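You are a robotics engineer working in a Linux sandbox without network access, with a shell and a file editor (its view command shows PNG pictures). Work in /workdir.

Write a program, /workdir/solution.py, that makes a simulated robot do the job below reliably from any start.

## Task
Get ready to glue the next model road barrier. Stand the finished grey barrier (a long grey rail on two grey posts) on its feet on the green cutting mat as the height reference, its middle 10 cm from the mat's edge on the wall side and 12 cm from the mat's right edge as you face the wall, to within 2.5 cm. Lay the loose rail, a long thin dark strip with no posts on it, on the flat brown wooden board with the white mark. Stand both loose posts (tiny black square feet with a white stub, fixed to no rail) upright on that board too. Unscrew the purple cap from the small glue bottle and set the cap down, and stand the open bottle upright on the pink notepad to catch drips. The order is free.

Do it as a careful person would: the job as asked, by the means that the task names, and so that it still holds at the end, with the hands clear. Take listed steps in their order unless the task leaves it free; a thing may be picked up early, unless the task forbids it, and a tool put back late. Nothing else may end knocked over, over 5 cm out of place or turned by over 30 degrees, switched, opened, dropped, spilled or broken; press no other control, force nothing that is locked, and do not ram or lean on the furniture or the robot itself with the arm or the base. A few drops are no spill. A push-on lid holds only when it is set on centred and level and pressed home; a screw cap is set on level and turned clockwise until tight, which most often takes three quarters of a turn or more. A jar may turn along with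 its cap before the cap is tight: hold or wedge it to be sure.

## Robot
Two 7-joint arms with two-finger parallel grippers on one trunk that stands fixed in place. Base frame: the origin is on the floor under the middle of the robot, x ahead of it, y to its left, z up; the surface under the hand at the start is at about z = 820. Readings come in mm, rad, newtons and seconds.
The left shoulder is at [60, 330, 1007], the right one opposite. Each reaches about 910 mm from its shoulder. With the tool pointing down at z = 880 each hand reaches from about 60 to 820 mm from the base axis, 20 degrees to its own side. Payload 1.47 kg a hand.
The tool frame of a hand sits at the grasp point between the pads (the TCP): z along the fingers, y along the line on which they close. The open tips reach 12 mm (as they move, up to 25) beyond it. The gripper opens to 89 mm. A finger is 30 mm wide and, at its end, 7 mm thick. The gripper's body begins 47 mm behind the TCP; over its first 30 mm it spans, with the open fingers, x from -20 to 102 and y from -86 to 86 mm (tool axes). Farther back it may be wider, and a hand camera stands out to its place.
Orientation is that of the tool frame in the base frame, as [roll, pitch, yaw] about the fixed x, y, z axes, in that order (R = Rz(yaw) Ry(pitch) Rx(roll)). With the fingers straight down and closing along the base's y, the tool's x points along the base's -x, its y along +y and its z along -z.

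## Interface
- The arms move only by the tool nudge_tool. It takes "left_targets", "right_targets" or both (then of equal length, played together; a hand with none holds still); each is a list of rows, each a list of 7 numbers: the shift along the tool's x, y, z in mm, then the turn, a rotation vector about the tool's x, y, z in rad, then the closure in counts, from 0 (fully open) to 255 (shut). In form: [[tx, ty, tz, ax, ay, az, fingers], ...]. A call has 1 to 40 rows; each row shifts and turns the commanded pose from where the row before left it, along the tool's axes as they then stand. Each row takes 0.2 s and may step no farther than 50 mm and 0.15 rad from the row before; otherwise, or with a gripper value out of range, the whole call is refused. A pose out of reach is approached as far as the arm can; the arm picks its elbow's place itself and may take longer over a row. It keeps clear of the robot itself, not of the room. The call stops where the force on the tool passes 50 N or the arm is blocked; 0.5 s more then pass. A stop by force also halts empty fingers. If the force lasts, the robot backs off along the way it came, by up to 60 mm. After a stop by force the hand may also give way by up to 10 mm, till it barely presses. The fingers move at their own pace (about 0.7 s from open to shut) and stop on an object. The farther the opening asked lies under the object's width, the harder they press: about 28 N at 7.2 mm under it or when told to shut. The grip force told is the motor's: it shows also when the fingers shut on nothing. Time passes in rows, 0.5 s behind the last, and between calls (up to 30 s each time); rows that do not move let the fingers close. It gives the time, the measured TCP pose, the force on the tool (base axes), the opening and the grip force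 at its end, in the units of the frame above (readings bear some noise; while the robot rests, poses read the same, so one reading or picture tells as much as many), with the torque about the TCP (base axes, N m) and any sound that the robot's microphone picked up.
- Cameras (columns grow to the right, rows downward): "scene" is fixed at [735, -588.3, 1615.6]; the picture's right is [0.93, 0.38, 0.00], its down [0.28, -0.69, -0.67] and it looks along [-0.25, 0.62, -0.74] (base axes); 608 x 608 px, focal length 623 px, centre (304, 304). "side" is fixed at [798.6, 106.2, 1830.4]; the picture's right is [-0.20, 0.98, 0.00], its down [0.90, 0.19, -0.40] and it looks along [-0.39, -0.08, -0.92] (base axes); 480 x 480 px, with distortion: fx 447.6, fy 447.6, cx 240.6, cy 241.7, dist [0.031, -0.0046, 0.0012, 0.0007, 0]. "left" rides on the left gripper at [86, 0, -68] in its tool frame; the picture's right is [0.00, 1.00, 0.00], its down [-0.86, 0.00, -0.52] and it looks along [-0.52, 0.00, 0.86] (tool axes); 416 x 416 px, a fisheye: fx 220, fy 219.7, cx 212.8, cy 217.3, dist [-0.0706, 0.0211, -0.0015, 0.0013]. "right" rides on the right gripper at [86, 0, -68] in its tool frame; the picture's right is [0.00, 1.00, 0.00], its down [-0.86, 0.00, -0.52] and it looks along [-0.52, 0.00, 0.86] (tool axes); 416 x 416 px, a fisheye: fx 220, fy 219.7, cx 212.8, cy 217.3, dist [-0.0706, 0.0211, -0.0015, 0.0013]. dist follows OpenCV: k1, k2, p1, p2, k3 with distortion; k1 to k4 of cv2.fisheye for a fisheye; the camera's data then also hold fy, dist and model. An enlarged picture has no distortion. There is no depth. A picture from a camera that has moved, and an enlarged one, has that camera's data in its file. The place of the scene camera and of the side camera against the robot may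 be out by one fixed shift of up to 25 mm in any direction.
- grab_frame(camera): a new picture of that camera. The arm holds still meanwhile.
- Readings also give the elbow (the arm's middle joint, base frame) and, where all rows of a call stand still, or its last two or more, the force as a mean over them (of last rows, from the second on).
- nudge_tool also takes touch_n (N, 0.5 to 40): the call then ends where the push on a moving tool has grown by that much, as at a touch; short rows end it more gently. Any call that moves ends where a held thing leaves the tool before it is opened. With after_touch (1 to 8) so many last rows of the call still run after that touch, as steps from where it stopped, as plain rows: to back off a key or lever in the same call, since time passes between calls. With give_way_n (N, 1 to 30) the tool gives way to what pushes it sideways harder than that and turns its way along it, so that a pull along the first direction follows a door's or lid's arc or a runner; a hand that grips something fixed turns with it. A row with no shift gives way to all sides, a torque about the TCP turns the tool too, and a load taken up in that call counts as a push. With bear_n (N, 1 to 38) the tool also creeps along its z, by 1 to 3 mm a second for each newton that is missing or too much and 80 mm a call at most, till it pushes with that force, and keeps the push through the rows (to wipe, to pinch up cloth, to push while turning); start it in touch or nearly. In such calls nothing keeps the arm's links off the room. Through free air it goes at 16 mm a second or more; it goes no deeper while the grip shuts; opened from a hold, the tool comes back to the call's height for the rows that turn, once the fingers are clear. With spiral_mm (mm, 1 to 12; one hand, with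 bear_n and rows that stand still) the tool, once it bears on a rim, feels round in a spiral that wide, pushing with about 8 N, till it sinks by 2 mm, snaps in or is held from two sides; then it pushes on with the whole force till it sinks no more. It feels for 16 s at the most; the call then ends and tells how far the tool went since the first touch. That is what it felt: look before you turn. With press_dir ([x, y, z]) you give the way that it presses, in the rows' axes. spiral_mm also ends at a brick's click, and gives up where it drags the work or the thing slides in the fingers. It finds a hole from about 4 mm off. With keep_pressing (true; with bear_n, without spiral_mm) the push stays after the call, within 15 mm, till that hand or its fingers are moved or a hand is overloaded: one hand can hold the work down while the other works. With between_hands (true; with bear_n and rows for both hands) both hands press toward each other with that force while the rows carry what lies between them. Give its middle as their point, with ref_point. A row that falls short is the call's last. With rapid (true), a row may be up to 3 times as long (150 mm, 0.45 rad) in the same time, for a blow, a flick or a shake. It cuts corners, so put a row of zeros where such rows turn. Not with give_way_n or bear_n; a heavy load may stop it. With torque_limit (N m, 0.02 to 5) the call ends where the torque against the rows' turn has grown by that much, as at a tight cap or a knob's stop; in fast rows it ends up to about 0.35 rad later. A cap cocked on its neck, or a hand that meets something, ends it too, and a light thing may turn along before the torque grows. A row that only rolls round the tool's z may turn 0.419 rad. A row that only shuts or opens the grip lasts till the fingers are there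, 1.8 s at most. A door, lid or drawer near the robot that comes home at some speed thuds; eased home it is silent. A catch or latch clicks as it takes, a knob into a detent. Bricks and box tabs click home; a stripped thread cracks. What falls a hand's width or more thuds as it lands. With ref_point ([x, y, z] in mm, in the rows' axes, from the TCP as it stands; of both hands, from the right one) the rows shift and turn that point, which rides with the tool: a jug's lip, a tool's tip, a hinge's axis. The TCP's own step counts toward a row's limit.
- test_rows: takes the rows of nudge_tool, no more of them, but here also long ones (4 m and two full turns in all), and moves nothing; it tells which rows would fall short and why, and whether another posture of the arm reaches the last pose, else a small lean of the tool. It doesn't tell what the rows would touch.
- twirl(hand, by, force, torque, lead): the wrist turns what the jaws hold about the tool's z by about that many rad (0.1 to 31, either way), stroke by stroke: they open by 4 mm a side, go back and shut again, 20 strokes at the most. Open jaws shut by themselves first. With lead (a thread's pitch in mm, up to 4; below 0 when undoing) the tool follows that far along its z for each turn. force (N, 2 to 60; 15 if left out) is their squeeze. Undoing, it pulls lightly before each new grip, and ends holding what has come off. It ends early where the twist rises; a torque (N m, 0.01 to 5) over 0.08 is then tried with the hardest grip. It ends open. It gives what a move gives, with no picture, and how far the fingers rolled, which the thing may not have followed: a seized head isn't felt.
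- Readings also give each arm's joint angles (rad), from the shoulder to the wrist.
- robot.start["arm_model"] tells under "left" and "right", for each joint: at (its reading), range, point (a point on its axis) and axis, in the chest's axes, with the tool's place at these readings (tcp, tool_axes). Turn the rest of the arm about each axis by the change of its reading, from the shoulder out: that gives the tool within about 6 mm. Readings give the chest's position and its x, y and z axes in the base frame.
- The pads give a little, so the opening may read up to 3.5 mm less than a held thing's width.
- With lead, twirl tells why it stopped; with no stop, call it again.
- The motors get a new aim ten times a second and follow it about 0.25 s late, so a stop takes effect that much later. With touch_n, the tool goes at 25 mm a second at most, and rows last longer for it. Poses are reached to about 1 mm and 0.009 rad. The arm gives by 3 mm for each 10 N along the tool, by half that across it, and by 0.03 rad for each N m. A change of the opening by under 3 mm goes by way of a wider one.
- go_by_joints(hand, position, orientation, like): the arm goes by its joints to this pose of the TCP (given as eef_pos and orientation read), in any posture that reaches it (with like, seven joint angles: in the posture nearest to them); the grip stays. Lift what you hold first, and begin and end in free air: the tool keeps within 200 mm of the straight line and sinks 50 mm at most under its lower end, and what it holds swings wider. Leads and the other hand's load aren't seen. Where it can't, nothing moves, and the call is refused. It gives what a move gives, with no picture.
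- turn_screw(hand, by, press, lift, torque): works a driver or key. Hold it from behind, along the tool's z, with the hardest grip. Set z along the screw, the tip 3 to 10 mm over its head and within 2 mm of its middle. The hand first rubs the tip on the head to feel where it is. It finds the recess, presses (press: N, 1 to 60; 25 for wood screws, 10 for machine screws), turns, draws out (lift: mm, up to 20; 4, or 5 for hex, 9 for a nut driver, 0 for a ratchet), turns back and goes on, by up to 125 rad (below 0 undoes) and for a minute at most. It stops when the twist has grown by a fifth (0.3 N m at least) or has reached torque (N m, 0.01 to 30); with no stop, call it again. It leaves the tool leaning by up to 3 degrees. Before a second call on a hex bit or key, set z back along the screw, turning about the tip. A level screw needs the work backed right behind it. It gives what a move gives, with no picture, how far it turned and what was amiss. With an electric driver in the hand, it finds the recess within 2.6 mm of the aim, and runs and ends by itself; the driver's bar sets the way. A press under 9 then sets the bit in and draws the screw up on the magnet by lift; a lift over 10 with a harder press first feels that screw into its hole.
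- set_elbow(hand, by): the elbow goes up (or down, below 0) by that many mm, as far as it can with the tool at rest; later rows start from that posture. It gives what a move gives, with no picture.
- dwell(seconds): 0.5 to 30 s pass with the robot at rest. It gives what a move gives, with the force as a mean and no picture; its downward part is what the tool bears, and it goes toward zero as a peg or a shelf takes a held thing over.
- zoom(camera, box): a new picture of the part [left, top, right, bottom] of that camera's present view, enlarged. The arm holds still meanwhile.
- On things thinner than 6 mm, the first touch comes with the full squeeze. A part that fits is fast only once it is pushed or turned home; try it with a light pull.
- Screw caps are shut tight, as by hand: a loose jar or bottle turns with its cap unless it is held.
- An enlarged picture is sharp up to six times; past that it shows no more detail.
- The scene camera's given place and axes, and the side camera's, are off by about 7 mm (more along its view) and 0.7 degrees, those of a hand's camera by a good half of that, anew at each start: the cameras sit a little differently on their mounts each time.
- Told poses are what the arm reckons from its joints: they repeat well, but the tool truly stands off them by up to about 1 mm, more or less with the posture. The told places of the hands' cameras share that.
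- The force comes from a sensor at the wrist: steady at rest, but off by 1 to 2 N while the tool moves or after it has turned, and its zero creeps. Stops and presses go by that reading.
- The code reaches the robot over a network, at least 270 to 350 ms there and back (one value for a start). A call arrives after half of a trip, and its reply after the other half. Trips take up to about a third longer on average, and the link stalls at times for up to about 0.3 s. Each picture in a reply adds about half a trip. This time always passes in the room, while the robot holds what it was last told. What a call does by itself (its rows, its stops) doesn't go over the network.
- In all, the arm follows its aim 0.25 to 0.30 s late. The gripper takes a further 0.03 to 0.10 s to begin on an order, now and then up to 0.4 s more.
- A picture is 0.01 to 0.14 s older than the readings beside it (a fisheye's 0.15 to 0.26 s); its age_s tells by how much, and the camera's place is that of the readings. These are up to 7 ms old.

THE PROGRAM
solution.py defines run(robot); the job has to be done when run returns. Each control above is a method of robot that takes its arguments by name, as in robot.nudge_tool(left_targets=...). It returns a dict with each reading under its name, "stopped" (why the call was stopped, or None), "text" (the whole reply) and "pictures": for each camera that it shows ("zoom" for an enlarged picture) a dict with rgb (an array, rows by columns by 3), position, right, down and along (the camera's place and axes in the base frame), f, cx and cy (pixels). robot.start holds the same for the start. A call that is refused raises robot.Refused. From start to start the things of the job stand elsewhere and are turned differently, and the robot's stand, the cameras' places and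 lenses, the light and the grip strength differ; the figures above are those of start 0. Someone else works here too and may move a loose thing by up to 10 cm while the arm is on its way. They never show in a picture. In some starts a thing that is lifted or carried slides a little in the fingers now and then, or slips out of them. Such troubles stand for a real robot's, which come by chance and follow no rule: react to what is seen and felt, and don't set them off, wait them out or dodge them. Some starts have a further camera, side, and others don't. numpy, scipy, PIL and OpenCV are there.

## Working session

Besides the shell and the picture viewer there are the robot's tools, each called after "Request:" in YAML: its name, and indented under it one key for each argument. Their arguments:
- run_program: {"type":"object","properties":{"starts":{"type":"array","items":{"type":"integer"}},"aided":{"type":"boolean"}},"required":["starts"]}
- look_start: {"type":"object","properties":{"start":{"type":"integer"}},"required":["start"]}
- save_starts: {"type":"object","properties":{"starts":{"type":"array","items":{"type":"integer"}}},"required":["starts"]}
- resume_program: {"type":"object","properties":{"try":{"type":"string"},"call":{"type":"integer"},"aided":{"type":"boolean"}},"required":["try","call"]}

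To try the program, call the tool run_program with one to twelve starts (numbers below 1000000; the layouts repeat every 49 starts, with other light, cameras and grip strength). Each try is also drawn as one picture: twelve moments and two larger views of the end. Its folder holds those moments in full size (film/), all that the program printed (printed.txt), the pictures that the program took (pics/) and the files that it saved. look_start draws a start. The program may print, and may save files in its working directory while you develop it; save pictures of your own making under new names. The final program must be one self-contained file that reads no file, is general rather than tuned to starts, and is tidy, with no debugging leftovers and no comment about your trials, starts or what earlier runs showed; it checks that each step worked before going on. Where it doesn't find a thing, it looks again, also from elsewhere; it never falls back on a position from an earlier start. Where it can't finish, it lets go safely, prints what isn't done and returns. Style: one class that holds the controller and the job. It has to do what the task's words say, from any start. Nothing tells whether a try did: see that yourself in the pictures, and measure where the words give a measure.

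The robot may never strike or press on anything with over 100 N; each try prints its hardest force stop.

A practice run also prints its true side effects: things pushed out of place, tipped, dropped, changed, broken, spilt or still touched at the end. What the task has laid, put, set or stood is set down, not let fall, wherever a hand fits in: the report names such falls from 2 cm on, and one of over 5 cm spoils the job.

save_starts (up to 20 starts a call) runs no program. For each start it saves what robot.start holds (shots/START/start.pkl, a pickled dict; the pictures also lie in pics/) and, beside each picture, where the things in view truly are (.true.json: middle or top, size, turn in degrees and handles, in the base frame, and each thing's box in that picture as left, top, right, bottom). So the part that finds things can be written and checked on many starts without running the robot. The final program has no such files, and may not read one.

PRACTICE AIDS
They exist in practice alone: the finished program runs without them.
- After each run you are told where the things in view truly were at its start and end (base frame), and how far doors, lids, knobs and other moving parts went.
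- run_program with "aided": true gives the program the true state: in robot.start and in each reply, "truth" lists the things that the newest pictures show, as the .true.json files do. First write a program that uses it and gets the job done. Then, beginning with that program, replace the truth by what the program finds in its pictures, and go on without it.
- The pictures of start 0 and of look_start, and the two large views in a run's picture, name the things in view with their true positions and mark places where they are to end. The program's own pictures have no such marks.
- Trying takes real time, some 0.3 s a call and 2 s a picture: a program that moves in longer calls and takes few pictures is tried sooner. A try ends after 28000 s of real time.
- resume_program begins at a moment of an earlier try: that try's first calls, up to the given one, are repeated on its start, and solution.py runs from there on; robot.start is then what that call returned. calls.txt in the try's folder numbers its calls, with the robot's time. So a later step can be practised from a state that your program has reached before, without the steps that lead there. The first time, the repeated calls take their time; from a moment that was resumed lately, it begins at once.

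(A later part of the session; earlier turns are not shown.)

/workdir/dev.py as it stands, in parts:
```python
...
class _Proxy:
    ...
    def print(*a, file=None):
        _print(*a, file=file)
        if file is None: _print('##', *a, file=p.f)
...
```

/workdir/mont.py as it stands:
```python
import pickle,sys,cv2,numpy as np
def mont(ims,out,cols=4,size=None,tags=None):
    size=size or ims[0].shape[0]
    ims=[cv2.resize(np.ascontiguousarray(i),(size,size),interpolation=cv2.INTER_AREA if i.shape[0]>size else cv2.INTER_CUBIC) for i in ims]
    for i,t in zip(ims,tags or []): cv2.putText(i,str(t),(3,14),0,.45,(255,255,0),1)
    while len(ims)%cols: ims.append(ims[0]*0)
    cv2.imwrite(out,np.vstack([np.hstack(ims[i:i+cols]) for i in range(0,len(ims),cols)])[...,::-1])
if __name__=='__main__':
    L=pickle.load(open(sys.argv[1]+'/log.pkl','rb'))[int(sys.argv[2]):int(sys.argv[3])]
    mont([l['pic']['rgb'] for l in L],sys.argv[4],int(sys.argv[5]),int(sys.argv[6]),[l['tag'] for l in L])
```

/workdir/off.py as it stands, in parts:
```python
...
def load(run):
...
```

Request:
run_program:
  starts: [28,30,126,127,128,129]
  aided: true

```text
start 28: the program ran to its end; ended at 517 s after 231 calls; force stops 0; side effects: none; picture: runs/034_start28/film.png
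truly, at the start (base frame, mm): grey model barrier middle [456.0, -142.0, 829.0], turned -90.0 degrees; cutting mat middle [765.0, 0.0, 821.0], turned -90.0 degrees; barrier rail middle [430.0, 280.0, 852.0], turned -90.0 degrees; diorama base board middle [540.0, 50.0, 824.0], turned -90.0 degrees; super glue bottle middle [530.0, -160.0, 862.0], turned -90.0 degrees; sticky notes middle [544.0, -355.0, 825.0], turned 175.0 degrees; barrier post middle [415.0, 105.0, 829.0], turned -125.0 degrees; barrier post middle [460.0, -4.0, 829.0], turned 4.0 degrees; super glue cap middle [530.0, -160.0, 892.0], turned -90.0 degrees; sanding block middle [430.0, 280.0, 835.0], turned 0.0 degrees; pigment dish middle [650.0, -290.0, 826.0], turned -90.0 degrees; brown paint dish middle [740.0, -290.0, 826.0], turned -90.0 degrees
truly, at the end (base frame, mm): grey model barrier middle [814.0, -105.0, 832.0], turned -170.0 degrees; cutting mat middle [765.0, 0.0, 821.0], turned -90.0 degrees; barrier rail middle [513.0, 52.0, 831.0], turned -90.0 degrees; diorama base board middle [540.0, 50.0, 824.0], turned -90.0 degrees; super glue bottle middle [546.0, -354.0, 872.0], turned -94.0 degrees; sticky notes middle [544.0, -355.0, 825.0], turned 175.0 degrees; barrier post middle [559.0, 129.0, 838.0], turned -120.0 degrees; barrier post middle [560.0, -30.0, 838.0], turned 30.0 degrees; sanding block middle [430.0, 280.0, 835.0], turned 0.0 degrees; rusty model barrier middle [650.0, 460.0, 829.0], turned -90.0 degrees; primer spray button middle [680.0, -585.0, 972.0], slid to -0.0 (shut 0.0, open 3.0); pigment dish middle [650.0, -290.0, 826.0], turned -90.0 degrees; scouring sponge middle [680.0, -480.0, 836.0]; super glue cap middle [452.0, -110.0, 836.0], turned -110.0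 degrees; primer can middle [680.0, -585.0, 891.0], turned -90.0 degrees; black pigment brush middle [730.0, -395.0, 825.0], turned 0.0 degrees
truly, parts that move: primer spray button slides from 0 (shut) to 3 (open) mm: -0 at the start, -0 to -0 on the way, -0 at the end; height gauge head slides from 0 (shut) to 95 (open) mm: 60 at the start, 60 to 60 on the way, 60 at the end
Trouble: stopped in row 15 (right hand): the held thing left the tool; the commanded pose is now the measured one
Trouble: stopped in row 9 (right hand): the held thing left the tool; the commanded pose is now the measured one
Everything is in its place.

start 30: the program ran to its end; ended at 396 s after 177 calls; force stops 0; side effects: none; picture: runs/034_start30/film.png
truly, at the start (base frame, mm): grey model barrier middle [378.0, -11.0, 829.0], turned -90.0 degrees; cutting mat middle [765.0, 50.0, 821.0], turned -90.0 degrees; barrier rail middle [430.0, 330.0, 852.0], turned -90.0 degrees; diorama base board middle [541.0, 60.0, 824.0], turned -86.0 degrees; super glue bottle middle [530.0, -110.0, 862.0], turned -90.0 degrees; sticky notes middle [439.0, -451.0, 825.0], turned -46.0 degrees; barrier post middle [396.0, 151.0, 829.0], turned -48.0 degrees; barrier post middle [450.0, 86.0, 829.0], turned -20.0 degrees; super glue cap middle [530.0, -110.0, 892.0], turned -90.0 degrees; pigment dish middle [650.0, -240.0, 826.0], turned -90.0 degrees; sanding block middle [430.0, 330.0, 835.0], turned 0.0 degrees
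truly, at the end (base frame, mm): grey model barrier middle [814.0, -55.0, 832.0], turned -150.0 degrees; cutting mat middle [765.0, 50.0, 821.0], turned -90.0 degrees; barrier rail middle [521.0, 90.0, 831.0], turned -85.0 degrees; diorama base board middle [548.0, 89.0, 824.0], turned -86.0 degrees; super glue bottle middle [440.0, -451.0, 872.0], turned -106.0 degrees; sticky notes middle [439.0, -451.0, 825.0], turned -46.0 degrees; barrier post middle [561.0, 169.0, 838.0], turned -25.0 degrees; barrier post middle [576.0, 11.0, 838.0], turned -26.0 degrees; sanding block middle [430.0, 330.0, 835.0], turned 0.0 degrees; primer spray button middle [680.0, -535.0, 972.0], slid to -0.0 (shut 0.0, open 3.0); rusty model barrier middle [650.0, 510.0, 829.0], turned -90.0 degrees; primer can middle [680.0, -535.0, 891.0], turned -90.0 degrees; scouring sponge middle [680.0, -430.0, 836.0]; pigment dish middle [650.0, -240.0, 826.0], turned -90.0 degrees; super glue cap middle [434.0, -47.0, 836.0], turned -165.0 degrees; black pigment brush middle [730.0, -345.0, 825.0], turned 0.0 degrees
truly, parts that move: primer spray button slides from 0 (shut) to 3 (open) mm: -0 at the start, -0 to -0 on the way, -0 at the end; height gauge head slides from 0 (shut) to 95 (open) mm: 60 at the start, 60 to 60 on the way, 60 at the end
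Everything is in its place.

start 126: the program ran to its end; ended at 461 s after 200 calls; force stops 0; side effects: none; picture: runs/034_start126/film.png
truly, at the start (base frame, mm): grey model barrier middle [456.0, -142.0, 829.0], turned -90.0 degrees; cutting mat middle [765.0, 0.0, 821.0], turned -90.0 degrees; barrier rail middle [430.0, 280.0, 852.0], turned -90.0 degrees; diorama base board middle [540.0, 50.0, 824.0], turned -90.0 degrees; super glue bottle middle [530.0, -160.0, 862.0], turned -90.0 degrees; sticky notes middle [544.0, -355.0, 825.0], turned 175.0 degrees; barrier post middle [415.0, 105.0, 829.0], turned -125.0 degrees; barrier post middle [460.0, -4.0, 829.0], turned 4.0 degrees; super glue cap middle [530.0, -160.0, 892.0], turned -90.0 degrees; sanding block middle [430.0, 280.0, 835.0], turned 0.0 degrees
truly, at the end (base frame, mm): grey model barrier middle [814.0, -105.0, 832.0], turned -10.0 degrees; cutting mat middle [765.0, 0.0, 821.0], turned -90.0 degrees; barrier rail middle [513.0, 47.0, 831.0], turned -91.0 degrees; diorama base board middle [542.0, 49.0, 824.0], turned -92.0 degrees; super glue bottle middle [546.0, -354.0, 872.0], turned -92.0 degrees; sticky notes middle [544.0, -355.0, 825.0], turned 175.0 degrees; barrier post middle [570.0, 126.0, 838.0], turned -122.0 degrees; barrier post middle [559.0, -32.0, 838.0], turned 28.0 degrees; sanding block middle [430.0, 280.0, 835.0], turned 0.0 degrees; rusty model barrier middle [650.0, 460.0, 829.0], turned -90.0 degrees; primer spray button middle [680.0, -585.0, 972.0], slid to -0.0 (shut 0.0, open 3.0); pigment dish middle [650.0, -290.0, 826.0], turned -90.0 degrees; scouring sponge middle [680.0, -480.0, 836.0]; super glue cap middle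 [449.0, -110.0, 836.0], turned -125.0 degrees; primer can middle [680.0, -585.0, 891.0], turned -90.0 degrees; black pigment brush middle [730.0, -395.0, 825.0], turned 0.0 degrees
truly, parts that move: primer spray button slides from 0 (shut) to 3 (open) mm: -0 at the start, -0 to -0 on the way, -0 at the end; height gauge head slides from 0 (shut) to 95 (open) mm: 60 at the start, 60 to 60 on the way, 60 at the end
Everything is in its place.

start 127: the program ran to its end; ended at 392 s after 177 calls; force stops 0; side effects: none; picture: runs/034_start127/film.png
truly, at the start (base frame, mm): grey model barrier middle [305.0, -253.0, 829.0], turned -90.0 degrees; cutting mat middle [715.0, 50.0, 821.0], turned -90.0 degrees; barrier rail middle [380.0, 330.0, 852.0], turned -90.0 degrees; diorama base board middle [490.0, 100.0, 824.0], turned -90.0 degrees; super glue bottle middle [480.0, -110.0, 862.0], turned -90.0 degrees; sticky notes middle [379.0, -202.0, 825.0], turned 119.0 degrees; barrier post middle [406.0, 85.0, 829.0], turned 101.0 degrees; barrier post middle [398.0, -37.0, 829.0], turned 60.0 degrees; super glue cap middle [480.0, -110.0, 892.0], turned -90.0 degrees; sanding block middle [380.0, 330.0, 835.0], turned 0.0 degrees; pigment dish middle [600.0, -240.0, 826.0], turned -90.0 degrees; glued barrier rail middle [690.0, 109.0, 836.0], turned -106.0 degrees; glued barrier post middle [680.0, 41.0, 832.0], turned -100.0 degrees
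truly, at the end (base frame, mm): grey model barrier middle [764.0, -56.0, 832.0], turned 10.0 degrees; cutting mat middle [715.0, 50.0, 821.0], turned -90.0 degrees; barrier rail middle [461.0, 101.0, 831.0], turned -90.0 degrees; diorama base board middle [490.0, 100.0, 824.0], turned -90.0 degrees; super glue bottle middle [379.0, -201.0, 872.0], turned -101.0 degrees; sticky notes middle [379.0, -202.0, 825.0], turned 119.0 degrees; barrier post middle [511.0, 178.0, 838.0], turned 91.0 degrees; barrier post middle [512.0, 19.0, 838.0], turned 60.0 degrees; sanding block middle [380.0, 330.0, 835.0], turned 0.0 degrees; primer can middle [630.0, -535.0, 891.0], turned -90.0 degrees; rusty model barrier middle [600.0, 510.0, 829.0], turned -90.0 degrees; scouring sponge middle [630.0, -430.0, 836.0]; pigment dish middle [600.0, -240.0, 826.0], turned -90.0 degrees; black pigment brush middle [680.0, -345.0, 825.0], turned 0.0 degrees; pencil middle [690.0, 315.0, 824.0], turned 2.0 degrees; red paint brush middle [680.0, -310.0, 825.0], turned 0.0 degrees
truly, parts that move: primer spray button slides from 0 (shut) to 3 (open) mm: -0 at the start, -0 to -0 on the way, -0 at the end; height gauge head slides from 0 (shut) to 95 (open) mm: 60 at the start, 60 to 60 on the way, 60 at the end
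Everything is in its place.

start 128: the program ran to its end; ended at 582 s after 252 calls; force stops 0; side effects: none; picture: runs/034_start128/film.png
truly, at the start (base frame, mm): grey model barrier middle [378.0, -11.0, 829.0], turned -90.0 degrees; cutting mat middle [765.0, 50.0, 821.0], turned -90.0 degrees; barrier rail middle [430.0, 330.0, 852.0], turned -90.0 degrees; diorama base board middle [541.0, 60.0, 824.0], turned -86.0 degrees; super glue bottle middle [530.0, -110.0, 862.0], turned -90.0 degrees; sticky notes middle [439.0, -451.0, 825.0], turned -46.0 degrees; barrier post middle [396.0, 151.0, 829.0], turned -48.0 degrees; barrier post middle [450.0, 86.0, 829.0], turned -20.0 degrees; super glue cap middle [530.0, -110.0, 892.0], turned -90.0 degrees; sanding block middle [430.0, 330.0, 835.0], turned 0.0 degrees; pigment dish middle [650.0, -240.0, 826.0], turned -90.0 degrees
truly, at the end (base frame, mm): grey model barrier middle [814.0, -53.0, 832.0], turned -130.0 degrees; cutting mat middle [765.0, 50.0, 821.0], turned -90.0 degrees; barrier rail middle [517.0, 55.0, 831.0], turned -86.0 degrees; diorama base board middle [541.0, 60.0, 824.0], turned -86.0 degrees; super glue bottle middle [441.0, -451.0, 872.0], turned -113.0 degrees; sticky notes middle [439.0, -451.0, 825.0], turned -46.0 degrees; barrier post middle [558.0, 141.0, 838.0], turned -27.0 degrees; barrier post middle [566.0, -18.0, 838.0], turned -57.0 degrees; sanding block middle [430.0, 330.0, 835.0], turned 0.0 degrees; rusty model barrier middle [650.0, 510.0, 829.0], turned -90.0 degrees; primer can middle [680.0, -535.0, 891.0], turned -90.0 degrees; scouring sponge middle [680.0, -430.0, 836.0]; pigment dish middle [650.0, -240.0, 826.0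], turned -90.0 degrees; super glue cap middle [433.0, -45.0, 836.0], turned -165.0 degrees; pencil middle [740.0, 315.0, 824.0], turned 2.0 degrees; black pigment brush middle [730.0, -345.0, 825.0], turned 0.0 degrees
truly, parts that move: primer spray button slides from 0 (shut) to 3 (open) mm: -0 at the start, -0 to -0 on the way, -0 at the end; height gauge head slides from 0 (shut) to 95 (open) mm: 60 at the start, 60 to 60 on the way, 60 at the end
Trouble: stopped in row 8 (left hand): the held thing left the tool; the commanded pose is now the measured one
Trouble: the second post is not where it was
Trouble: the left hand fell short of its aim
Trouble: the left hand fell short of its aim
Trouble: the left hand fell short of its aim
Trouble: the left hand fell short of its aim
Trouble: the left hand fell short of its aim
Trouble: the second post is not where it was
Everything is in its place.

start 129: the program ran to its end; ended at 456 s after 207 calls; force stops 0; side effects: none; picture: runs/034_start129/film.png
truly, at the start (base frame, mm): grey model barrier middle [458.0, -157.0, 829.0], turned -90.0 degrees; cutting mat middle [765.0, 50.0, 821.0], turned -90.0 degrees; barrier rail middle [430.0, 330.0, 852.0], turned -90.0 degrees; diorama base board middle [540.0, 100.0, 824.0], turned -90.0 degrees; super glue bottle middle [530.0, -110.0, 862.0], turned -90.0 degrees; sticky notes middle [533.0, -399.0, 825.0], turned 35.0 degrees; barrier post middle [385.0, 132.0, 829.0], turned 130.0 degrees; barrier post middle [460.0, 52.0, 829.0], turned 78.0 degrees; super glue cap middle [530.0, -110.0, 892.0], turned -90.0 degrees; sanding block middle [430.0, 330.0, 835.0], turned 0.0 degrees; pigment dish middle [650.0, -240.0,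 826.0], turned -90.0 degrees; primer spray button middle [680.0, -535.0, 972.0], slid to -0.0 (shut 0.0, open 3.0); scouring sponge middle [680.0, -430.0, 836.0]
truly, at the end (base frame, mm): grey model barrier middle [813.0, -51.0, 832.0], turned -129.0 degrees; cutting mat middle [765.0, 50.0, 821.0], turned -90.0 degrees; barrier rail middle [510.0, 98.0, 831.0], turned -90.0 degrees; diorama base board middle [542.0, 99.0, 824.0], turned -91.0 degrees; super glue bottle middle [536.0, -397.0, 872.0], turned -93.0 degrees; sticky notes middle [533.0, -399.0, 825.0], turned 35.0 degrees; barrier post middle [564.0, 177.0, 838.0], turned 149.0 degrees; barrier post middle [563.0, 19.0, 838.0], turned 60.0 degrees; sanding block middle [430.0, 330.0, 835.0], turned 0.0 degrees; primer spray button middle [680.0, -535.0, 972.0], slid to -0.0 (shut 0.0, open 3.0); rusty model barrier middle [650.0, 510.0, 829.0], turned -90.0 degrees; primer can middle [680.0, -535.0, 891.0], turned -90.0 degrees; scouring sponge middle [680.0, -430.0, 836.0]; pigment dish middle [650.0, -240.0, 826.0], turned -90.0 degrees; super glue cap middle [449.0, -64.0, 836.0], turned -164.0 degrees; pencil middle [740.0, 315.0, 824.0], turned 2.0 degrees
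truly, parts that move: primer spray button slides from 0 (shut) to 3 (open) mm: -0 at the start, -0 to -0 on the way, -0 at the end; height gauge head slides from 0 (shut) to 95 (open) mm: 60 at the start, 60 to 60 on the way, 60 at the end
Everything is in its place.
```

```bash
cd /workdir && grep -n "##" runs/034_start128/trace.txt; n=$(grep -n "##" runs/034_start128/trace.txt | head -1 | cut -d: -f1); sed -n "$((n-10)),$((n+85))p" runs/034_start128/trace.txt | cut -c1-260
```

```text
157:## Trouble: stopped in row 8 (left hand): the held thing left the tool; the commanded pose is now the measured one
165:## Trouble: the second post is not where it was
187:## Trouble: the left hand fell short of its aim
190:## Trouble: the left hand fell short of its aim
193:## Trouble: the left hand fell short of its aim
196:## Trouble: the left hand fell short of its aim
199:## Trouble: the left hand fell short of its aim
214:## Trouble: the second post is not where it was
261:## Everything is in its place.
147 342 second post fly<take_hold l 6  [449.0, 87.4, 885.2, -20.9, 15.1] F [0.0, 0.4, -0.3] w 88.8 0.0  
148 second post grab_frame left glance<take_hold
149 344 second post close_on<take_hold l 1  [450.6, 86.8, 885.4, -18.3, 15.1] F [-0.1, 0.3, -0.2] w 88.8 0.0  
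150 346 second post grip<close_on l 2  [450.4, 86.9, 885.4, -18.3, 15.1] F [-0.1, 0.3, -0.2] w 25.6 0.1  
151 349 second post close_on<take_hold l 10 T [450.1, 87.1, 839.7, -18.2, 15.1] F [0.1, -0.2, -0.2] w 25.6 0.1  
152 351 second post grip<close_on l 2  [450.2, 87.0, 840.0, -18.3, 15.2] F [-0.1, -0.3, 0.4] w 11.2 28.1  
153 352 second post carry<deliver l 2  [450.2, 87.1, 849.1, -18.3, 15.1] F [0.0, -0.3, -0.3] w 11.2 27.5  
154 353 second post carry<deliver l 2  [461.3, 76.1, 868.7, -18.3, 15.1] F [0.0, -0.1, -0.1] w 11.2 27.9  
155 355 second post carry<deliver l 2  [473.7, 65.8, 872.0, -18.3, 15.2] F [-0.1, 0.0, -0.3] w 11.2 28.2  
156 357 second post carry<deliver l 8  [562.2, -13.3, 869.6, -25.9, 14.7] F [-0.2, -0.1, -0.3] w 0.0 23.0 stopped in row 8 (left hand): the held thing left the tool; the commanded pose is now the measured one 
## Trouble: stopped in row 8 (left hand): the held thing left the tool; the commanded pose is now the measured one
157 359  set_down<let_go l 3  [562.2, -13.6, 905.2, -25.8, 14.8] F [-0.2, 0.0, -0.1] w 0.0 22.1  
158 360  rise<park l 3  [562.5, -13.2, 1000.6, -25.8, 14.8] F [0.2, -0.3, -0.1] w 0.0 22.7  
159 364  park<let_go l 13  [399.2, 399.6, 1029.9, -0.1, 10.3] F [-0.4, -0.5, -0.3] w 0.0 22.5  
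160 368 second post fly<hover l 12  [488.4, 90.0, 960.9, -29.0, 15.2] F [-0.1, -0.1, -0.1] w 88.8 0.1  
161 second post grab_frame left glance<find
162 376 second post fly<take_hold l 18  [497.6, 34.5, 891.9, -141.4, 0.0] F [1.2, 1.1, 1.5] w 88.8 0.0  
163 second post grab_frame left glance<take_hold
## Trouble: the second post is not where it was
164 378  rise<park l 4  [496.7, 34.4, 1000.0, -141.2, 10.0] F [1.7, 1.6, 1.6] w 88.8 0.1  
165 383  park<let_go l 19  [397.4, 399.5, 1029.6, -0.0, 10.2] F [-0.2, -0.6, -0.3] w 88.8 0.0  
166 386 second post fly<hover l 12  [443.8, 69.2, 959.9, -33.9, 15.0] F [0.1, -0.1, -0.1] w 88.8 0.1  
167 second post grab_frame left glance<find
168 394 second post fly<take_hold l 18  [494.5, 33.9, 892.1, -150.2, 0.1] F [1.0, 1.3, 2.0] w 88.8 0.0  
169 second post grab_frame left glance<take_hold
170 397 second post close_on<take_hold l 4  [489.0, 31.8, 891.8, -149.4, -25.4] F [1.1, 0.3, 1.9] w 88.8 0.0  
171 398 second post grip<close_on l 2  [488.7, 31.0, 891.8, -149.4, -25.3] F [0.9, 0.4, 2.1] w 34.0 0.0  
172 401 second post close_on<take_hold l 10 T [488.9, 31.9, 846.2, -149.4, -25.3] F [0.0, 0.0, 0.3] w 34.0 0.1  
173 403 second post grip<close_on l 2  [488.9, 31.8, 846.3, -149.4, -25.3] F [-0.1, -0.1, 0.2] w 6.0 26.9  
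174 405 second post carry<deliver l 3  [488.9, 31.7, 866.7, -149.4, -25.3] F [0.1, -0.1, 0.0] w 6.0 26.5  
175 409 second post carry<deliver l 17  [437.1, 30.3, 857.5, -59.9, -25.2] F [-0.9, -1.4, -1.3] w 6.0 26.8  
176 413 second post set_aside<find_upright l 13  [437.5, 30.7, 878.1, -59.8, 64.8] F [-0.2, 1.3, -2.5] w 5.6 27.6  
177 415 second post set_down<set_aside l 7 T [437.4, 31.3, 857.9, -59.9, 64.8] F [0.1, 0.0, 0.2] w 5.6 26.9  
178 419 second post feel_down<set_down l 26 T [437.5, 31.3, 845.1, -59.9, 64.8] F [0.0, 0.0, 0.5] w 5.6 26.9 stopped in row 16 (left hand): touch 
179 421 second post feel_down<set_down l 14 T [437.5, 31.2, 845.1, -59.9, 64.8] F [0.3, 0.4, 0.8] w 5.6 26.6 stopped in row 3 (left hand): touch 
180 422 second post grip<set_down l 2  [437.5, 31.2, 845.1, -59.9, 64.8] F [0.1, -0.1, -0.1] w 26.0 0.0  
181 424 second post set_down<set_aside l 3  [437.3, 31.2, 879.9, -59.8, 64.7] F [0.2, 0.1, 0.2] w 26.0 0.1  
182 427 second post fly<hover l 10  [389.2, 69.8, 959.8, -38.6, 15.2] F [-0.6, -1.9, 0.0] w 88.8 0.1  
183 second post grab_frame left glance<find
184 433 second post fly<take_hold l 13  [418.8, 41.1, 910.0, -85.8, 5.6] F [-0.3, -1.9, 0.5] w 88.8 0.1  ['left hand out of reach, approached as far as the arm can: row 9 (row 9: joint 6, 7 at its end (1 is at the shoulder); short by 10.0 mm and 0.122 rad)']
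## Trouble: the left hand fell short of its aim
185 434  rise<park l 3  [417.3, 41.9, 930.1, -85.3, 6.8] F [-0.1, -1.9, 0.7] w 88.8 0.1  ['left hand out of reach, approached as far as the arm can: row 1 (row 1: joint 6, 7 at its end (1 is at the shoulder); short by 11.0 mm and 0.017 rad)']
186 436 barrier fly<hover l 11  [527.1, 54.8, 941.2, -61.0, 10.0] F [-0.6, -1.8, 0.3] w 88.8 0.1  ['left hand out of reach, approached as far as the arm can: row 5 (row 5: joint 1, 7 at its end (1 is at the shoulder); short by 20.0 mm and 0.07 rad)']
## Trouble: the left hand fell short of its aim
187 437  rise<park l 2  [525.5, 55.5, 950.0, -61.1, 10.6] F [-0.1, -1.8, 0.0] w 88.8 0.0  ['left hand out of reach, approached as far as the arm can: row 1 (row 1: joint 1, 7 at its end (1 is at the shoulder); short by 20.0 mm and 0.0 rad)']
188 438 barrier fly<hover l 8  [530.3, 57.0, 950.2, -60.0, 10.6] F [-0.4, -1.9, 0.2] w 88.8 0.1  ['left hand out of reach, approached as far as the arm can: row 2 (row 2: joint 1, 7 at its end (1 is at the shoulder); short by 26.0 mm and 0.087 rad)']
## Trouble: the left hand fell short of its aim
189 440  rise<park l 2  [528.6, 58.6, 963.0, -60.0, 11.2] F [-0.5, -2.0, 0.5] w 88.8 0.1  ['left hand out of reach, approached as far as the arm can: row 1 (row 1: joint 1, 7 at its end (1 is at the shoulder); short by 13.0 mm and 0.0 rad)']
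190 441 barrier fly<hover l 8  [531.5, 59.4, 961.6, -59.3, 11.2] F [-0.3, -1.8, 0.4] w 88.8 0.0  ['left hand out of reach, approached as far as the arm can: row 2 (row 2: joint 1, 7 at its end (1 is at the shoulder); short by 27.0 mm and 0.105 rad)']
## Trouble: the left hand fell short of its aim
191 442  rise<park l 2  [530.6, 59.7, 970.7, -59.3, 11.3] F [-0.3, -2.0, 0.1] w 88.8 0.1  ['left hand out of reach, approached as far as the arm can: row 1 (row 1: joint 1, 7 at its end (1 is at the shoulder); short by 10.0 mm and 0.0 rad)']
192 443 cap rise<park l 1  [528.9, 61.2, 980.1, -59.4, 11.8] F [-0.4, -2.2, 0.3] w 88.8 0.1  ['left hand out of reach, approached as far as the arm can: row 1 (row 1: joint 1, 6, 7 at its end (1 is at the shoulder); short by 20.0 mm and 0.0 rad)']
## Trouble: the left hand fell short of its aim
193 444  rise<park l 1  [527.6, 63.2, 989.5, -59.4, 12.3] F [-0.3, -1.9, 0.2] w 88.8 0.0  ['left hand out of reach, approached as far as the arm can: row 1 (row 1: joint 1, 6, 7 at its end (1 is at the shoulder); short by 11.0 mm and 0.0 rad)']
194 445 cap rise<park l 1  [525.7, 63.7, 998.9, -58.9, 12.3] F [-0.4, -2.1, 0.2] w 88.8 0.1  
195 448 cap park<fly l 11  [398.1, 399.5, 1031.3, -0.0, 10.2] F [-0.9, -2.2, 0.1] w 88.8 0.0  
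196 cap go_by_joints left park<fly
197 455 cap fly<hover r 5  [385.1, -431.9, 959.7, -17.7, 14.9] F [0.1, 0.1, -0.1] w 88.8 0.1  
198 cap grab_frame right glance<find
199 459 cap fly<hover r 12  [386.4, -80.8, 960.1, 37.5, 14.8] F [0.2, 0.1, -0.1] w 88.8 0.0  
200 cap grab_frame right glance<find
201 463 first post rise<park r 2  [386.1, -81.7, 1000.3, 37.5, 14.9] F [0.2, 0.0, -0.4] w 88.8 0.0  
202 465 first post park<fly r 9  [399.8, -400.6, 1029.8, 0.0, 10.0] F [0.1, -0.1, -0.3] w 88.8 0.1  
203 468 first post fly<hover l 10  [500.9, 163.2, 959.7, -20.9, 14.7] F [-0.8, -2.4, 0.2] w 88.8 0.1  
204 first post grab_frame left glance<find
205 475 second post fly<take_hold l 15  [436.7, 26.2, 882.2, -113.2, -0.3] F [0.4, -1.5, 1.0] w 88.8 0.1  
206 second post grab_frame left glance<take_hold
## Trouble: the second post is not where it was
207 478  rise<park l 4  [437.0, 26.7, 999.5, -113.2, 10.1] F [0.4, -1.1, 0.7] w 88.8 0.0  
208 482  park<let_go l 16  [400.0, 401.1, 1029.6, -0.1, 9.9] F [-0.7, -2.6, -0.3] w 88.8 0.1  
209 485 second post fly<hover l 12  [391.4, 67.2, 959.8, -38.3, 15.1] F [-0.3, -2.1, -0.1] w 88.8 0.0  
210 second post grab_frame left glance<find
211 490 second post rise<park l 2  [391.9, 67.2, 1000.2, -38.2, 15.2] F [-0.5, -2.2, -0.1] w 88.8 0.1  
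212 492 second post park<fly l 10  [400.6, 400.4, 1029.7, -0.2, 10.0] F [-0.3, -2.4, -0.1] w 88.8 0.0  
213 498 second post fly<take_hold r 20  [437.7, 31.6, 881.9, 120.7, -0.3] F [-0.1, 0.8, -0.1] w 88.8 0.0  
214 second post grab_frame right glance<take_hold
215 500 second post close_on<take_hold r 4  [438.5, 29.1, 882.7, 119.2, -24.6] F [-0.1, 0.7, -0.2] w 88.8 0.0  
216 502 second post grip<close_on r 2  [438.5, 29.0, 882.5, 119.2, -24.6] F [-0.1, 0.7, -0.5] w 33.6 0.2  
217 504 second post close_on<take_hold r 9 T [438.6, 29.5, 837.7, 119.2, -24.6] F [-0.2, 0.1, 0.1] w 33.6 0.0  
218 506 second post grip<close_on r 2  [438.6, 29.6, 837.8, 119.2, -24.6] F [-0.3, 0.1, 0.2] w 19.6 28.5  
219 508 second post carry<deliver r 1  [438.4, 29.4, 846.3, 119.2, -24.6] F [-0.2, 0.0, 0.0] w 19.6 27.9  
220 512 second post carry<deliver r 17  [422.3, 49.3, 846.4, 29.8, -24.8] F [0.5, -0.9, -0.1] w 19.6 28.3  
221 516 second post set_aside<find_upright r 13  [421.7, 49.1, 866.4, 30.0, 64.9] F [0.2, -0.2, 0.3] w 19.6 27.7  
222 523 second post feel_down<set_down r 34 T [421.6, 50.1, 838.1, 29.9, 65.0] F [0.3, 0.1, 0.5] w 19.6 28.2 stopped in row 31 (right hand): touch 
223 524 second post feel_down<set_down r 7 T [421.7, 49.9, 838.0, 30.1, 65.2] F [0.0, 0.0, 0.7] w 19.6 27.8 stopped in row 3 (right hand): touch 
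224 526 second post grip<set_down r 2  [421.7, 49.8, 838.0, 30.1, 65.2] F [0.0, 0.1, -0.2] w 26.5 0.1  
225 528 second post set_down<set_aside r 3  [421.5, 49.0, 872.8, 30.1, 65.2] F [-0.2, 0.1, -0.2] w 26.5 0.0  
226 531 second post fly<hover r 10  [378.7, 3.8, 959.9, 46.2, 14.9] F [0.0, -0.6, -0.5] w 88.3 0.0  
227 second post grab_frame right glance<find
228 535 second post fly<take_hold r 5  [429.7, 55.4, 881.3, 29.7, 0.3] F [-0.2, -0.3, -0.2] w 88.3 0.1  
229 second post grab_frame right glance<take_hold
230 538 second post close_on<take_hold r 1  [430.8, 55.1, 881.3, 29.2, -0.2] F [-0.4, -0.6, -0.3] w 88.3 0.0  
231 540 second post grip<close_on r 2  [430.9, 54.8, 881.2, 29.2, -0.2] F [-0.3, -0.4, -0.5] w 26.5 0.0  
232 542 second post close_on<take_hold r 9 T [430.5, 54.7, 836.8, 29.2, -0.2] F [-0.1, -0.1, 0.3] w 26.5 0.0  
233 544 second post grip<close_on r 2  [430.3, 54.7, 836.9, 29.2, -0.2] F [0.1, -0.2, 0.1] w 5.6 27.1  
234 546 second post carry<deliver r 2  [430.3, 54.8, 844.9, 29.2, -0.2] F [0.2, 0.0, 0.1] w 5.6 27.7  
```

```bash
cd /workdir && python3 -c "
import pickle,numpy as np
L=pickle.load(open('runs/034_start128/log.pkl','rb'))
print(L[0][2]['arm_model']['left']['range'])
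for i in list(range(157,197)):
    n,k,o=L[i]
    print(i,n,np.round(o['left_joint angles'],2),np.round(o['left_elbow']))
"; cat runs/034_start128/printed.txt; cat off.py | head -60
```

```text
[[-3.05433, 3.05433], [-2.02458, 2.05949], [-3.05433, 3.05433], [-0.05236, 3.15905], [-3.05433, 3.05433], [-1.65806, 3.10669], [-3.05433, 3.05433]]
157 nudge_tool [ 1.19  0.39 -0.64  1.84  0.29  0.74 -0.03] [ 146.  201. 1261.]
158 nudge_tool [ 1.2   0.3  -0.67  1.68  0.19  0.97  0.04] [ 136.  226. 1275.]
159 nudge_tool [ 0.77 -0.88 -0.7   2.38 -0.57  1.34  0.32] [ -59.  493. 1226.]
160 nudge_tool [ 1.4  -0.19 -0.85  2.23 -0.21  0.78  0.16] [  95.  357. 1301.]
Trouble: stopped in row 8 (left hand): the held thing left the tool; the commanded pose is now the measured one
Trouble: the second post is not where it was
Trouble: the left hand fell short of its aim
Trouble: the left hand fell short of its aim
Trouble: the left hand fell short of its aim
Trouble: the left hand fell short of its aim
Trouble: the left hand fell short of its aim
Trouble: the second post is not where it was
Everything is in its place.
"""offline helpers: load a run's log as shots"""
import pickle,sys,time,glob,numpy as np,cv2
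from types import SimpleNamespace
import main as M
from mont import mont
np.set_printoptions(precision=1,suppress=True,linewidth=200)
NAME={'mat':'cutting mat','board':'diorama base board','pad':'sticky notes','barrier':'grey model barrier','rail':'barrier rail','post':'barrier post','bottle':'super glue bottle','open bottle':'super glue bottle','cap':'super glue cap'}
NAME.update({'fallen '+k:v for k,v in NAME.items()});NAME['upturned barrier']=NAME['barrier']
def load(run):
    L=pickle.load(open(run+'/log.pkl','rb'));j=M.GluingSetup(SimpleNamespace(start=L[0][2],Refused=KeyError));shots=[]
    for h in('left','right'):
        s=j.snapshot(h,L[0][2]['pictures'][h]);s.truth=L[0][2].get('truth',[]);s.n=0;shots.append(s)
    for i,(n,k,o) in enumerate(L):
        if 'left_eef_pos' in o: j.state=o
        if n=='grab_frame' and k['camera'] in('left','right'):
            s=j.snapshot(k['camera'],o['pictures'][k['camera']]);s.truth=o.get('truth',[]);s.n=i;shots.append(s)
    return j,shots,L
def err(t,truth):
    c=[x for x in truth if x['name']==NAME[t.kind]]
    if not c: return np.array([999.,999])
    return min((t.at[:2]-x['centre'][:2] for x in c),key=np.linalg.norm)
def draw(j,v,things,chan=None):
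    im=(np.clip(v.rgb*190,0,255) if chan is None else np.repeat(v.channels[chan][...,None],3,2)).astype('u1');im[~v.seen]=im[~v.seen]//2+np.uint8([0,0,60])
    for t in things:
        for p in M.MODELS[t.kind].parts:
            cv2.polylines(im,[cv2.convexHull((j.pixels(v,M.placed(p,t.at))*16).astype('i4'))],True,(255,0,0),1,cv2.LINE_AA,4)
    return im
def at_call(run,n,L=None):
    """controller with the belief it had at picture call n, and the view"""
    L=L or pickle.load(open(run+'/log.pkl','rb'));j=M.GluingSetup(SimpleNamespace(start=L[0][2],Refused=KeyError))
    j.state=[o for _,_,o in L[:n+1] if 'left_eef_pos' in o][-1];_,k,o=L[n];h=k['camera']
    j.things,j.held,j.lens_error,j.kinds,j.pose=pickle.loads(o['belief']);j.clutter,j.on_table=pickle.load(open(run+'/chart.pkl','rb'))
    j.robot.grab_frame=lambda camera:o;j.truth=o.get('truth',[]);j.hand=h;j.where,j.wanted=o['where']
    return j,j.view(j.snapshot(h))
def picshots(run):
    """shots from a run's pics folder (no log): pose derived from the camera"""
    import json,os
    from scipy.spatial.transform import Rotation
    L0=pickle.load(open('runs/031_start28/log.pkl','rb'))[0][2];j=M.GluingSetup(SimpleNamespace(start=L0,Refused=KeyError))
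    calls=[0,0]+[int(l.split()[0]) for l in open(run+'/calls.txt') if 'grab_frame' in l];shots=[]
    C=np.array([[0,1,0],[-.857,0,-.515],[-.515,0,.857]]).T
    for n,f in zip(calls,sorted(glob.glob(run+'/pics/*_left.json')+glob.glob(run+'/pics/*_right.json'))):
        p=json.load(open(f));p['rgb']=cv2.imread(f[:-4]+'png')[...,::-1].copy();h='left' if 'left' in f else 'right'
        A=Rotation.from_matrix(np.array([p[k] for k in('right','down','along')]).T@C.T);tcp=np.array(p['position'])-A.apply([86,0,-68])
        j.state={h+'_eef_pos':tcp,h+'_orientation':A.as_euler('xyz'),h+'_grip_width':88.8};s=j.snapshot(h,p);s.n=n;s.state=j.state;shots.append(s)
    return j,shots
def picsurvey(j,shots,upto=14):
    S=[s for s in shots if s.n<=upto];j.calibrate([j.view(s) for s in S]);views=[j.view(s) for s in S]
    for n in(*M.SURFACES,*M.DESTINATIONS):
        if n!='cap': j.identify(views,n)
    j.chart(views)
def crop(j,v,at,R,things=(),chan=None):
    u,w=j.pixels(v,np.array(at[:3],float)).astype(int);R=int(min(370,R*260/(v.eye[2]-830)));u,w=np.clip([u,w],R,740-R)
    return draw(j,v,things,chan)[w-R:w+R,u-R:u+R]Traceback (most recent call last):
  File "<string>", line 7, in <module>
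    print(i,n,np.round(o['left_joint angles'],2),np.round(o['left_elbow']))
                       ~^^^^^^^^^^^^^^^^^^^^^
KeyError: 'left_joint angles'
```

```bash
cd /workdir && python3 -c "
import pickle,numpy as np
L=pickle.load(open('runs/034_start128/log.pkl','rb'))
for i in list(range(160,197)):
    n,k,o=L[i]
    if 'left_elbow' in o: print(i,n,np.round(o['left_joint angles'],2),np.round(o['left_elbow']))
for i in range(140,235):
    n,k,o=L[i]
    if 'truth' in o and n=='grab_frame': print(i,[ (np.round(t['centre']).tolist(), np.round(t['size']).tolist(), {a:b for a,b in t.items() if a not in('centre','size','name','box')}) for t in o['truth'] if t['name']=='barrier post' and t['centre'][1]<100])
"; cat v.py v2.py
```

```text
160 nudge_tool [ 1.4  -0.19 -0.85  2.23 -0.21  0.78  0.16] [  95.  357. 1301.]
162 nudge_tool [ 1.3   0.34 -0.78  1.9   0.28  1.01 -2.07] [ 132.  212. 1271.]
164 nudge_tool [ 1.19  0.3  -0.79  1.62  0.37  1.4  -2.13] [ 139.  231. 1276.]
165 nudge_tool [ 0.44 -0.72 -0.5   2.4  -0.35  1.23  0.11] [ -74.  421. 1257.]
166 nudge_tool [ 0.86 -0.22 -0.25  2.33 -0.09  0.76  0.07] [  61.  349. 1304.]
168 nudge_tool [ 0.9   0.26 -0.32  1.92  0.1   0.98 -2.09] [ 150.  245. 1278.]
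170 nudge_tool [ 1.12  0.18 -0.37  2.09 -0.5   0.82 -1.52] [ 121.  248. 1287.]
171 nudge_tool [ 1.12  0.18 -0.37  2.09 -0.5   0.82 -1.52] [ 121.  248. 1286.]
172 nudge_tool [ 1.1   0.26 -0.36  2.13 -0.52  0.71 -1.47] [ 133.  229. 1277.]
173 nudge_tool [ 1.1   0.26 -0.36  2.13 -0.52  0.71 -1.47] [ 133.  229. 1277.]
174 nudge_tool [ 1.1   0.22 -0.36  2.11 -0.51  0.76 -1.49] [ 128.  238. 1282.]
175 nudge_tool [ 1.13  0.54 -0.49  1.64  0.08  1.43 -0.42] [ 163.  167. 1234.]
176 nudge_tool [ 1.4  -0.09 -0.9   2.64  2.35  0.64 -2.77] [ 102.  330. 1302.]
177 nudge_tool [ 1.39  0.01 -0.9   2.65  2.37  0.75 -2.77] [ 107.  301. 1300.]
178 nudge_tool [ 1.38  0.08 -0.89  2.65  2.39  0.82 -2.76] [ 111.  282. 1296.]
179 nudge_tool [ 1.38  0.08 -0.89  2.65  2.39  0.82 -2.76] [ 111.  282. 1296.]
180 nudge_tool [ 1.38  0.08 -0.89  2.65  2.39  0.82 -2.76] [ 111.  282. 1296.]
181 nudge_tool [ 1.38 -0.09 -0.87  2.64  2.33  0.64 -2.75] [ 101.  332. 1302.]
182 nudge_tool [ 2.6  -0.53 -1.51  1.94  2.42 -1.07 -2.48] [ 212.  361. 1261.]
184 nudge_tool [ 2.98 -1.31 -1.35  1.69  1.85 -1.65 -3.06] [ 345.  325. 1094.]
185 nudge_tool [ 2.97 -1.28 -1.32  1.68  1.88 -1.66 -3.06] [ 342.  327. 1102.]
186 nudge_tool [ 3.06 -1.18 -1.53  1.18  1.91 -1.58 -3.06] [ 333.  298. 1122.]
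187 nudge_tool [ 3.06 -1.16 -1.51  1.19  1.92 -1.59 -3.06] [ 331.  301. 1126.]
188 nudge_tool [ 3.06 -1.17 -1.52  1.16  1.91 -1.59 -3.06] [ 332.  298. 1125.]
189 nudge_tool [ 3.05 -1.15 -1.5   1.17  1.92 -1.6  -3.06] [ 329.  301. 1130.]
190 nudge_tool [ 3.06 -1.16 -1.5   1.14  1.91 -1.6  -3.06] [ 330.  299. 1128.]
191 nudge_tool [ 3.07 -1.15 -1.49  1.12  1.92 -1.62 -3.07] [ 328.  297. 1131.]
192 nudge_tool [ 3.06 -1.13 -1.48  1.13  1.92 -1.62 -3.06] [ 327.  299. 1136.]
193 nudge_tool [ 3.05 -1.12 -1.46  1.12  1.93 -1.64 -3.07] [ 325.  301. 1140.]
194 nudge_tool [ 3.06 -1.11 -1.46  1.11  1.93 -1.65 -3.06] [ 323.  299. 1143.]
195 nudge_tool [ 1.61 -0.82 -1.08  1.99  2.33 -1.48 -2.46] [ 114.  526. 1224.]
196 go_by_joints [ 0.17 -0.64 -0.31  2.41 -0.18  1.18 -0.04] [ -70.  369. 1272.]
140 [([450.0, 86.0, 829.0], [20.0, 20.0, 19.0], {'yaw': -20.0, 'tilt': 0, 'foot_top_z': [820.0, 839.0]})]
146 [([450.0, 86.0, 829.0], [20.0, 20.0, 19.0], {'yaw': -20.0, 'tilt': 0, 'foot_top_z': [820.0, 839.0]})]
148 [([450.0, 86.0, 829.0], [20.0, 20.0, 19.0], {'yaw': -20.0, 'tilt': 0, 'foot_top_z': [820.0, 839.0]})]
161 [([501.0, 36.0, 840.0], [20.0, 20.0, 19.0], {'yaw': -11.0, 'tilt': 11, 'foot_top_z': [829.0, 851.0]})]
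163 [([501.0, 36.0, 840.0], [20.0, 20.0, 19.0], {'yaw': -11.0, 'tilt': 11, 'foot_top_z': [829.0, 851.0]})]
167 [([501.0, 36.0, 840.0], [20.0, 20.0, 19.0], {'yaw': -11.0, 'tilt': 11, 'foot_top_z': [829.0, 851.0]})]
169 [([501.0, 36.0, 840.0], [20.0, 20.0, 19.0], {'yaw': -11.0, 'tilt': 11, 'foot_top_z': [829.0, 851.0]})]
183 [([439.0, 29.0, 828.0], [20.0, 20.0, 19.0], {'yaw': 30.0, 'tilt': 103, 'foot_top_z': [816.0, 839.0]})]
198 [([439.0, 29.0, 828.0], [20.0, 20.0, 19.0], {'yaw': 30.0, 'tilt': 103, 'foot_top_z': [816.0, 839.0]})]
200 [([439.0, 29.0, 828.0], [20.0, 20.0, 19.0], {'yaw': 30.0, 'tilt': 103, 'foot_top_z': [816.0, 839.0]})]
204 [([439.0, 29.0, 828.0], [20.0, 20.0, 19.0], {'yaw': 30.0, 'tilt': 103, 'foot_top_z': [816.0, 839.0]})]
206 [([439.0, 29.0, 828.0], [20.0, 20.0, 19.0], {'yaw': 30.0, 'tilt': 103, 'foot_top_z': [816.0, 839.0]})]
210 [([439.0, 29.0, 828.0], [20.0, 20.0, 19.0], {'yaw': 30.0, 'tilt': 103, 'foot_top_z': [816.0, 839.0]})]
214 [([439.0, 29.0, 828.0], [20.0, 20.0, 19.0], {'yaw': 30.0, 'tilt': 103, 'foot_top_z': [816.0, 839.0]})]
227 [([430.0, 55.0, 829.0], [20.0, 20.0, 19.0], {'yaw': -61.0, 'tilt': 0, 'foot_top_z': [820.0, 839.0]})]
229 [([430.0, 55.0, 829.0], [20.0, 20.0, 19.0], {'yaw': -61.0, 'tilt': 0, 'foot_top_z': [820.0, 839.0]})]
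"""v.py run call[:name] ... : show view, channel and fit"""
from off import *
ims=[];tags=[]
for a in sys.argv[1:]:
    if not a[0].isdigit(): run=a;L=pickle.load(open(run+'/log.pkl','rb'));continue
    n,*name=a.split(':');j,v=at_call(run,int(n),L);name=name[0] if name else j.wanted;t=j.things[name];f=j.fit([v],t.kind,t.at)
    print(n,name,t.at,'->',f.at,round(f.score,2),round(f.share,2),j.genuine(v,f),'err',err(f,j.truth))
    u,w=j.pixels(v,f.at[:3]).astype(int);R=int(min(370,M.MODELS[t.kind].radius*260/(v.eye[2]-830)+35));u,w=np.clip([u,w],R,740-R);c=np.s_[w-R:w+R,u-R:u+R]
    ims+=[draw(j,v,[])[c],draw(j,v,[f],M.MODELS[t.kind].colour)[c]];tags+=[n,name]
mont(ims,"my/a.png",4 if len(ims)<9 else 6,380 if len(ims)<9 else 290,tags)
"""v2.py run call:name ... : fit at the true place"""
from off import *
ims=[];tags=[]
for a in sys.argv[1:]:
    if not a[0].isdigit(): run=a;L=pickle.load(open(run+'/log.pkl','rb'));continue
    n,name=a.split(':');n=next(i for i in range(int(n),len(L)) if L[i][0]=="grab_frame");j,v=at_call(run,n,L);t=j.things[name]
    T=min([x for x in j.truth if x['name']==NAME[t.kind]],key=lambda x:M.apart(x['centre'],t.at))
    f=max([j.fit([v],t.kind,[*T['centre'][:2],j.ground(np.array(T['centre'])),T['yaw']+d]) for d in(0,180)],key=lambda f:f.score)
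    print(n,name,t.at,'true',T['centre'],T['yaw'],'->',f.at,round(f.score,2),round(f.share,2),j.genuine(v,f),j.vacant(name,f.at),'follow',j.follow(v,name,.6))
    u,w=j.pixels(v,f.at[:3]).astype(int);R=int(min(370,M.MODELS[t.kind].radius*260/(v.eye[2]-830)+35));u,w=np.clip([u,w],R,740-R);c=np.s_[w-R:w+R,u-R:u+R]
    ims+=[draw(j,v,[])[c],draw(j,v,[f],M.MODELS[t.kind].colour)[c]];tags+=[n,name]
mont(ims,"my/a.png",4 if len(ims)<9 else 6,380 if len(ims)<9 else 290,tags)
```

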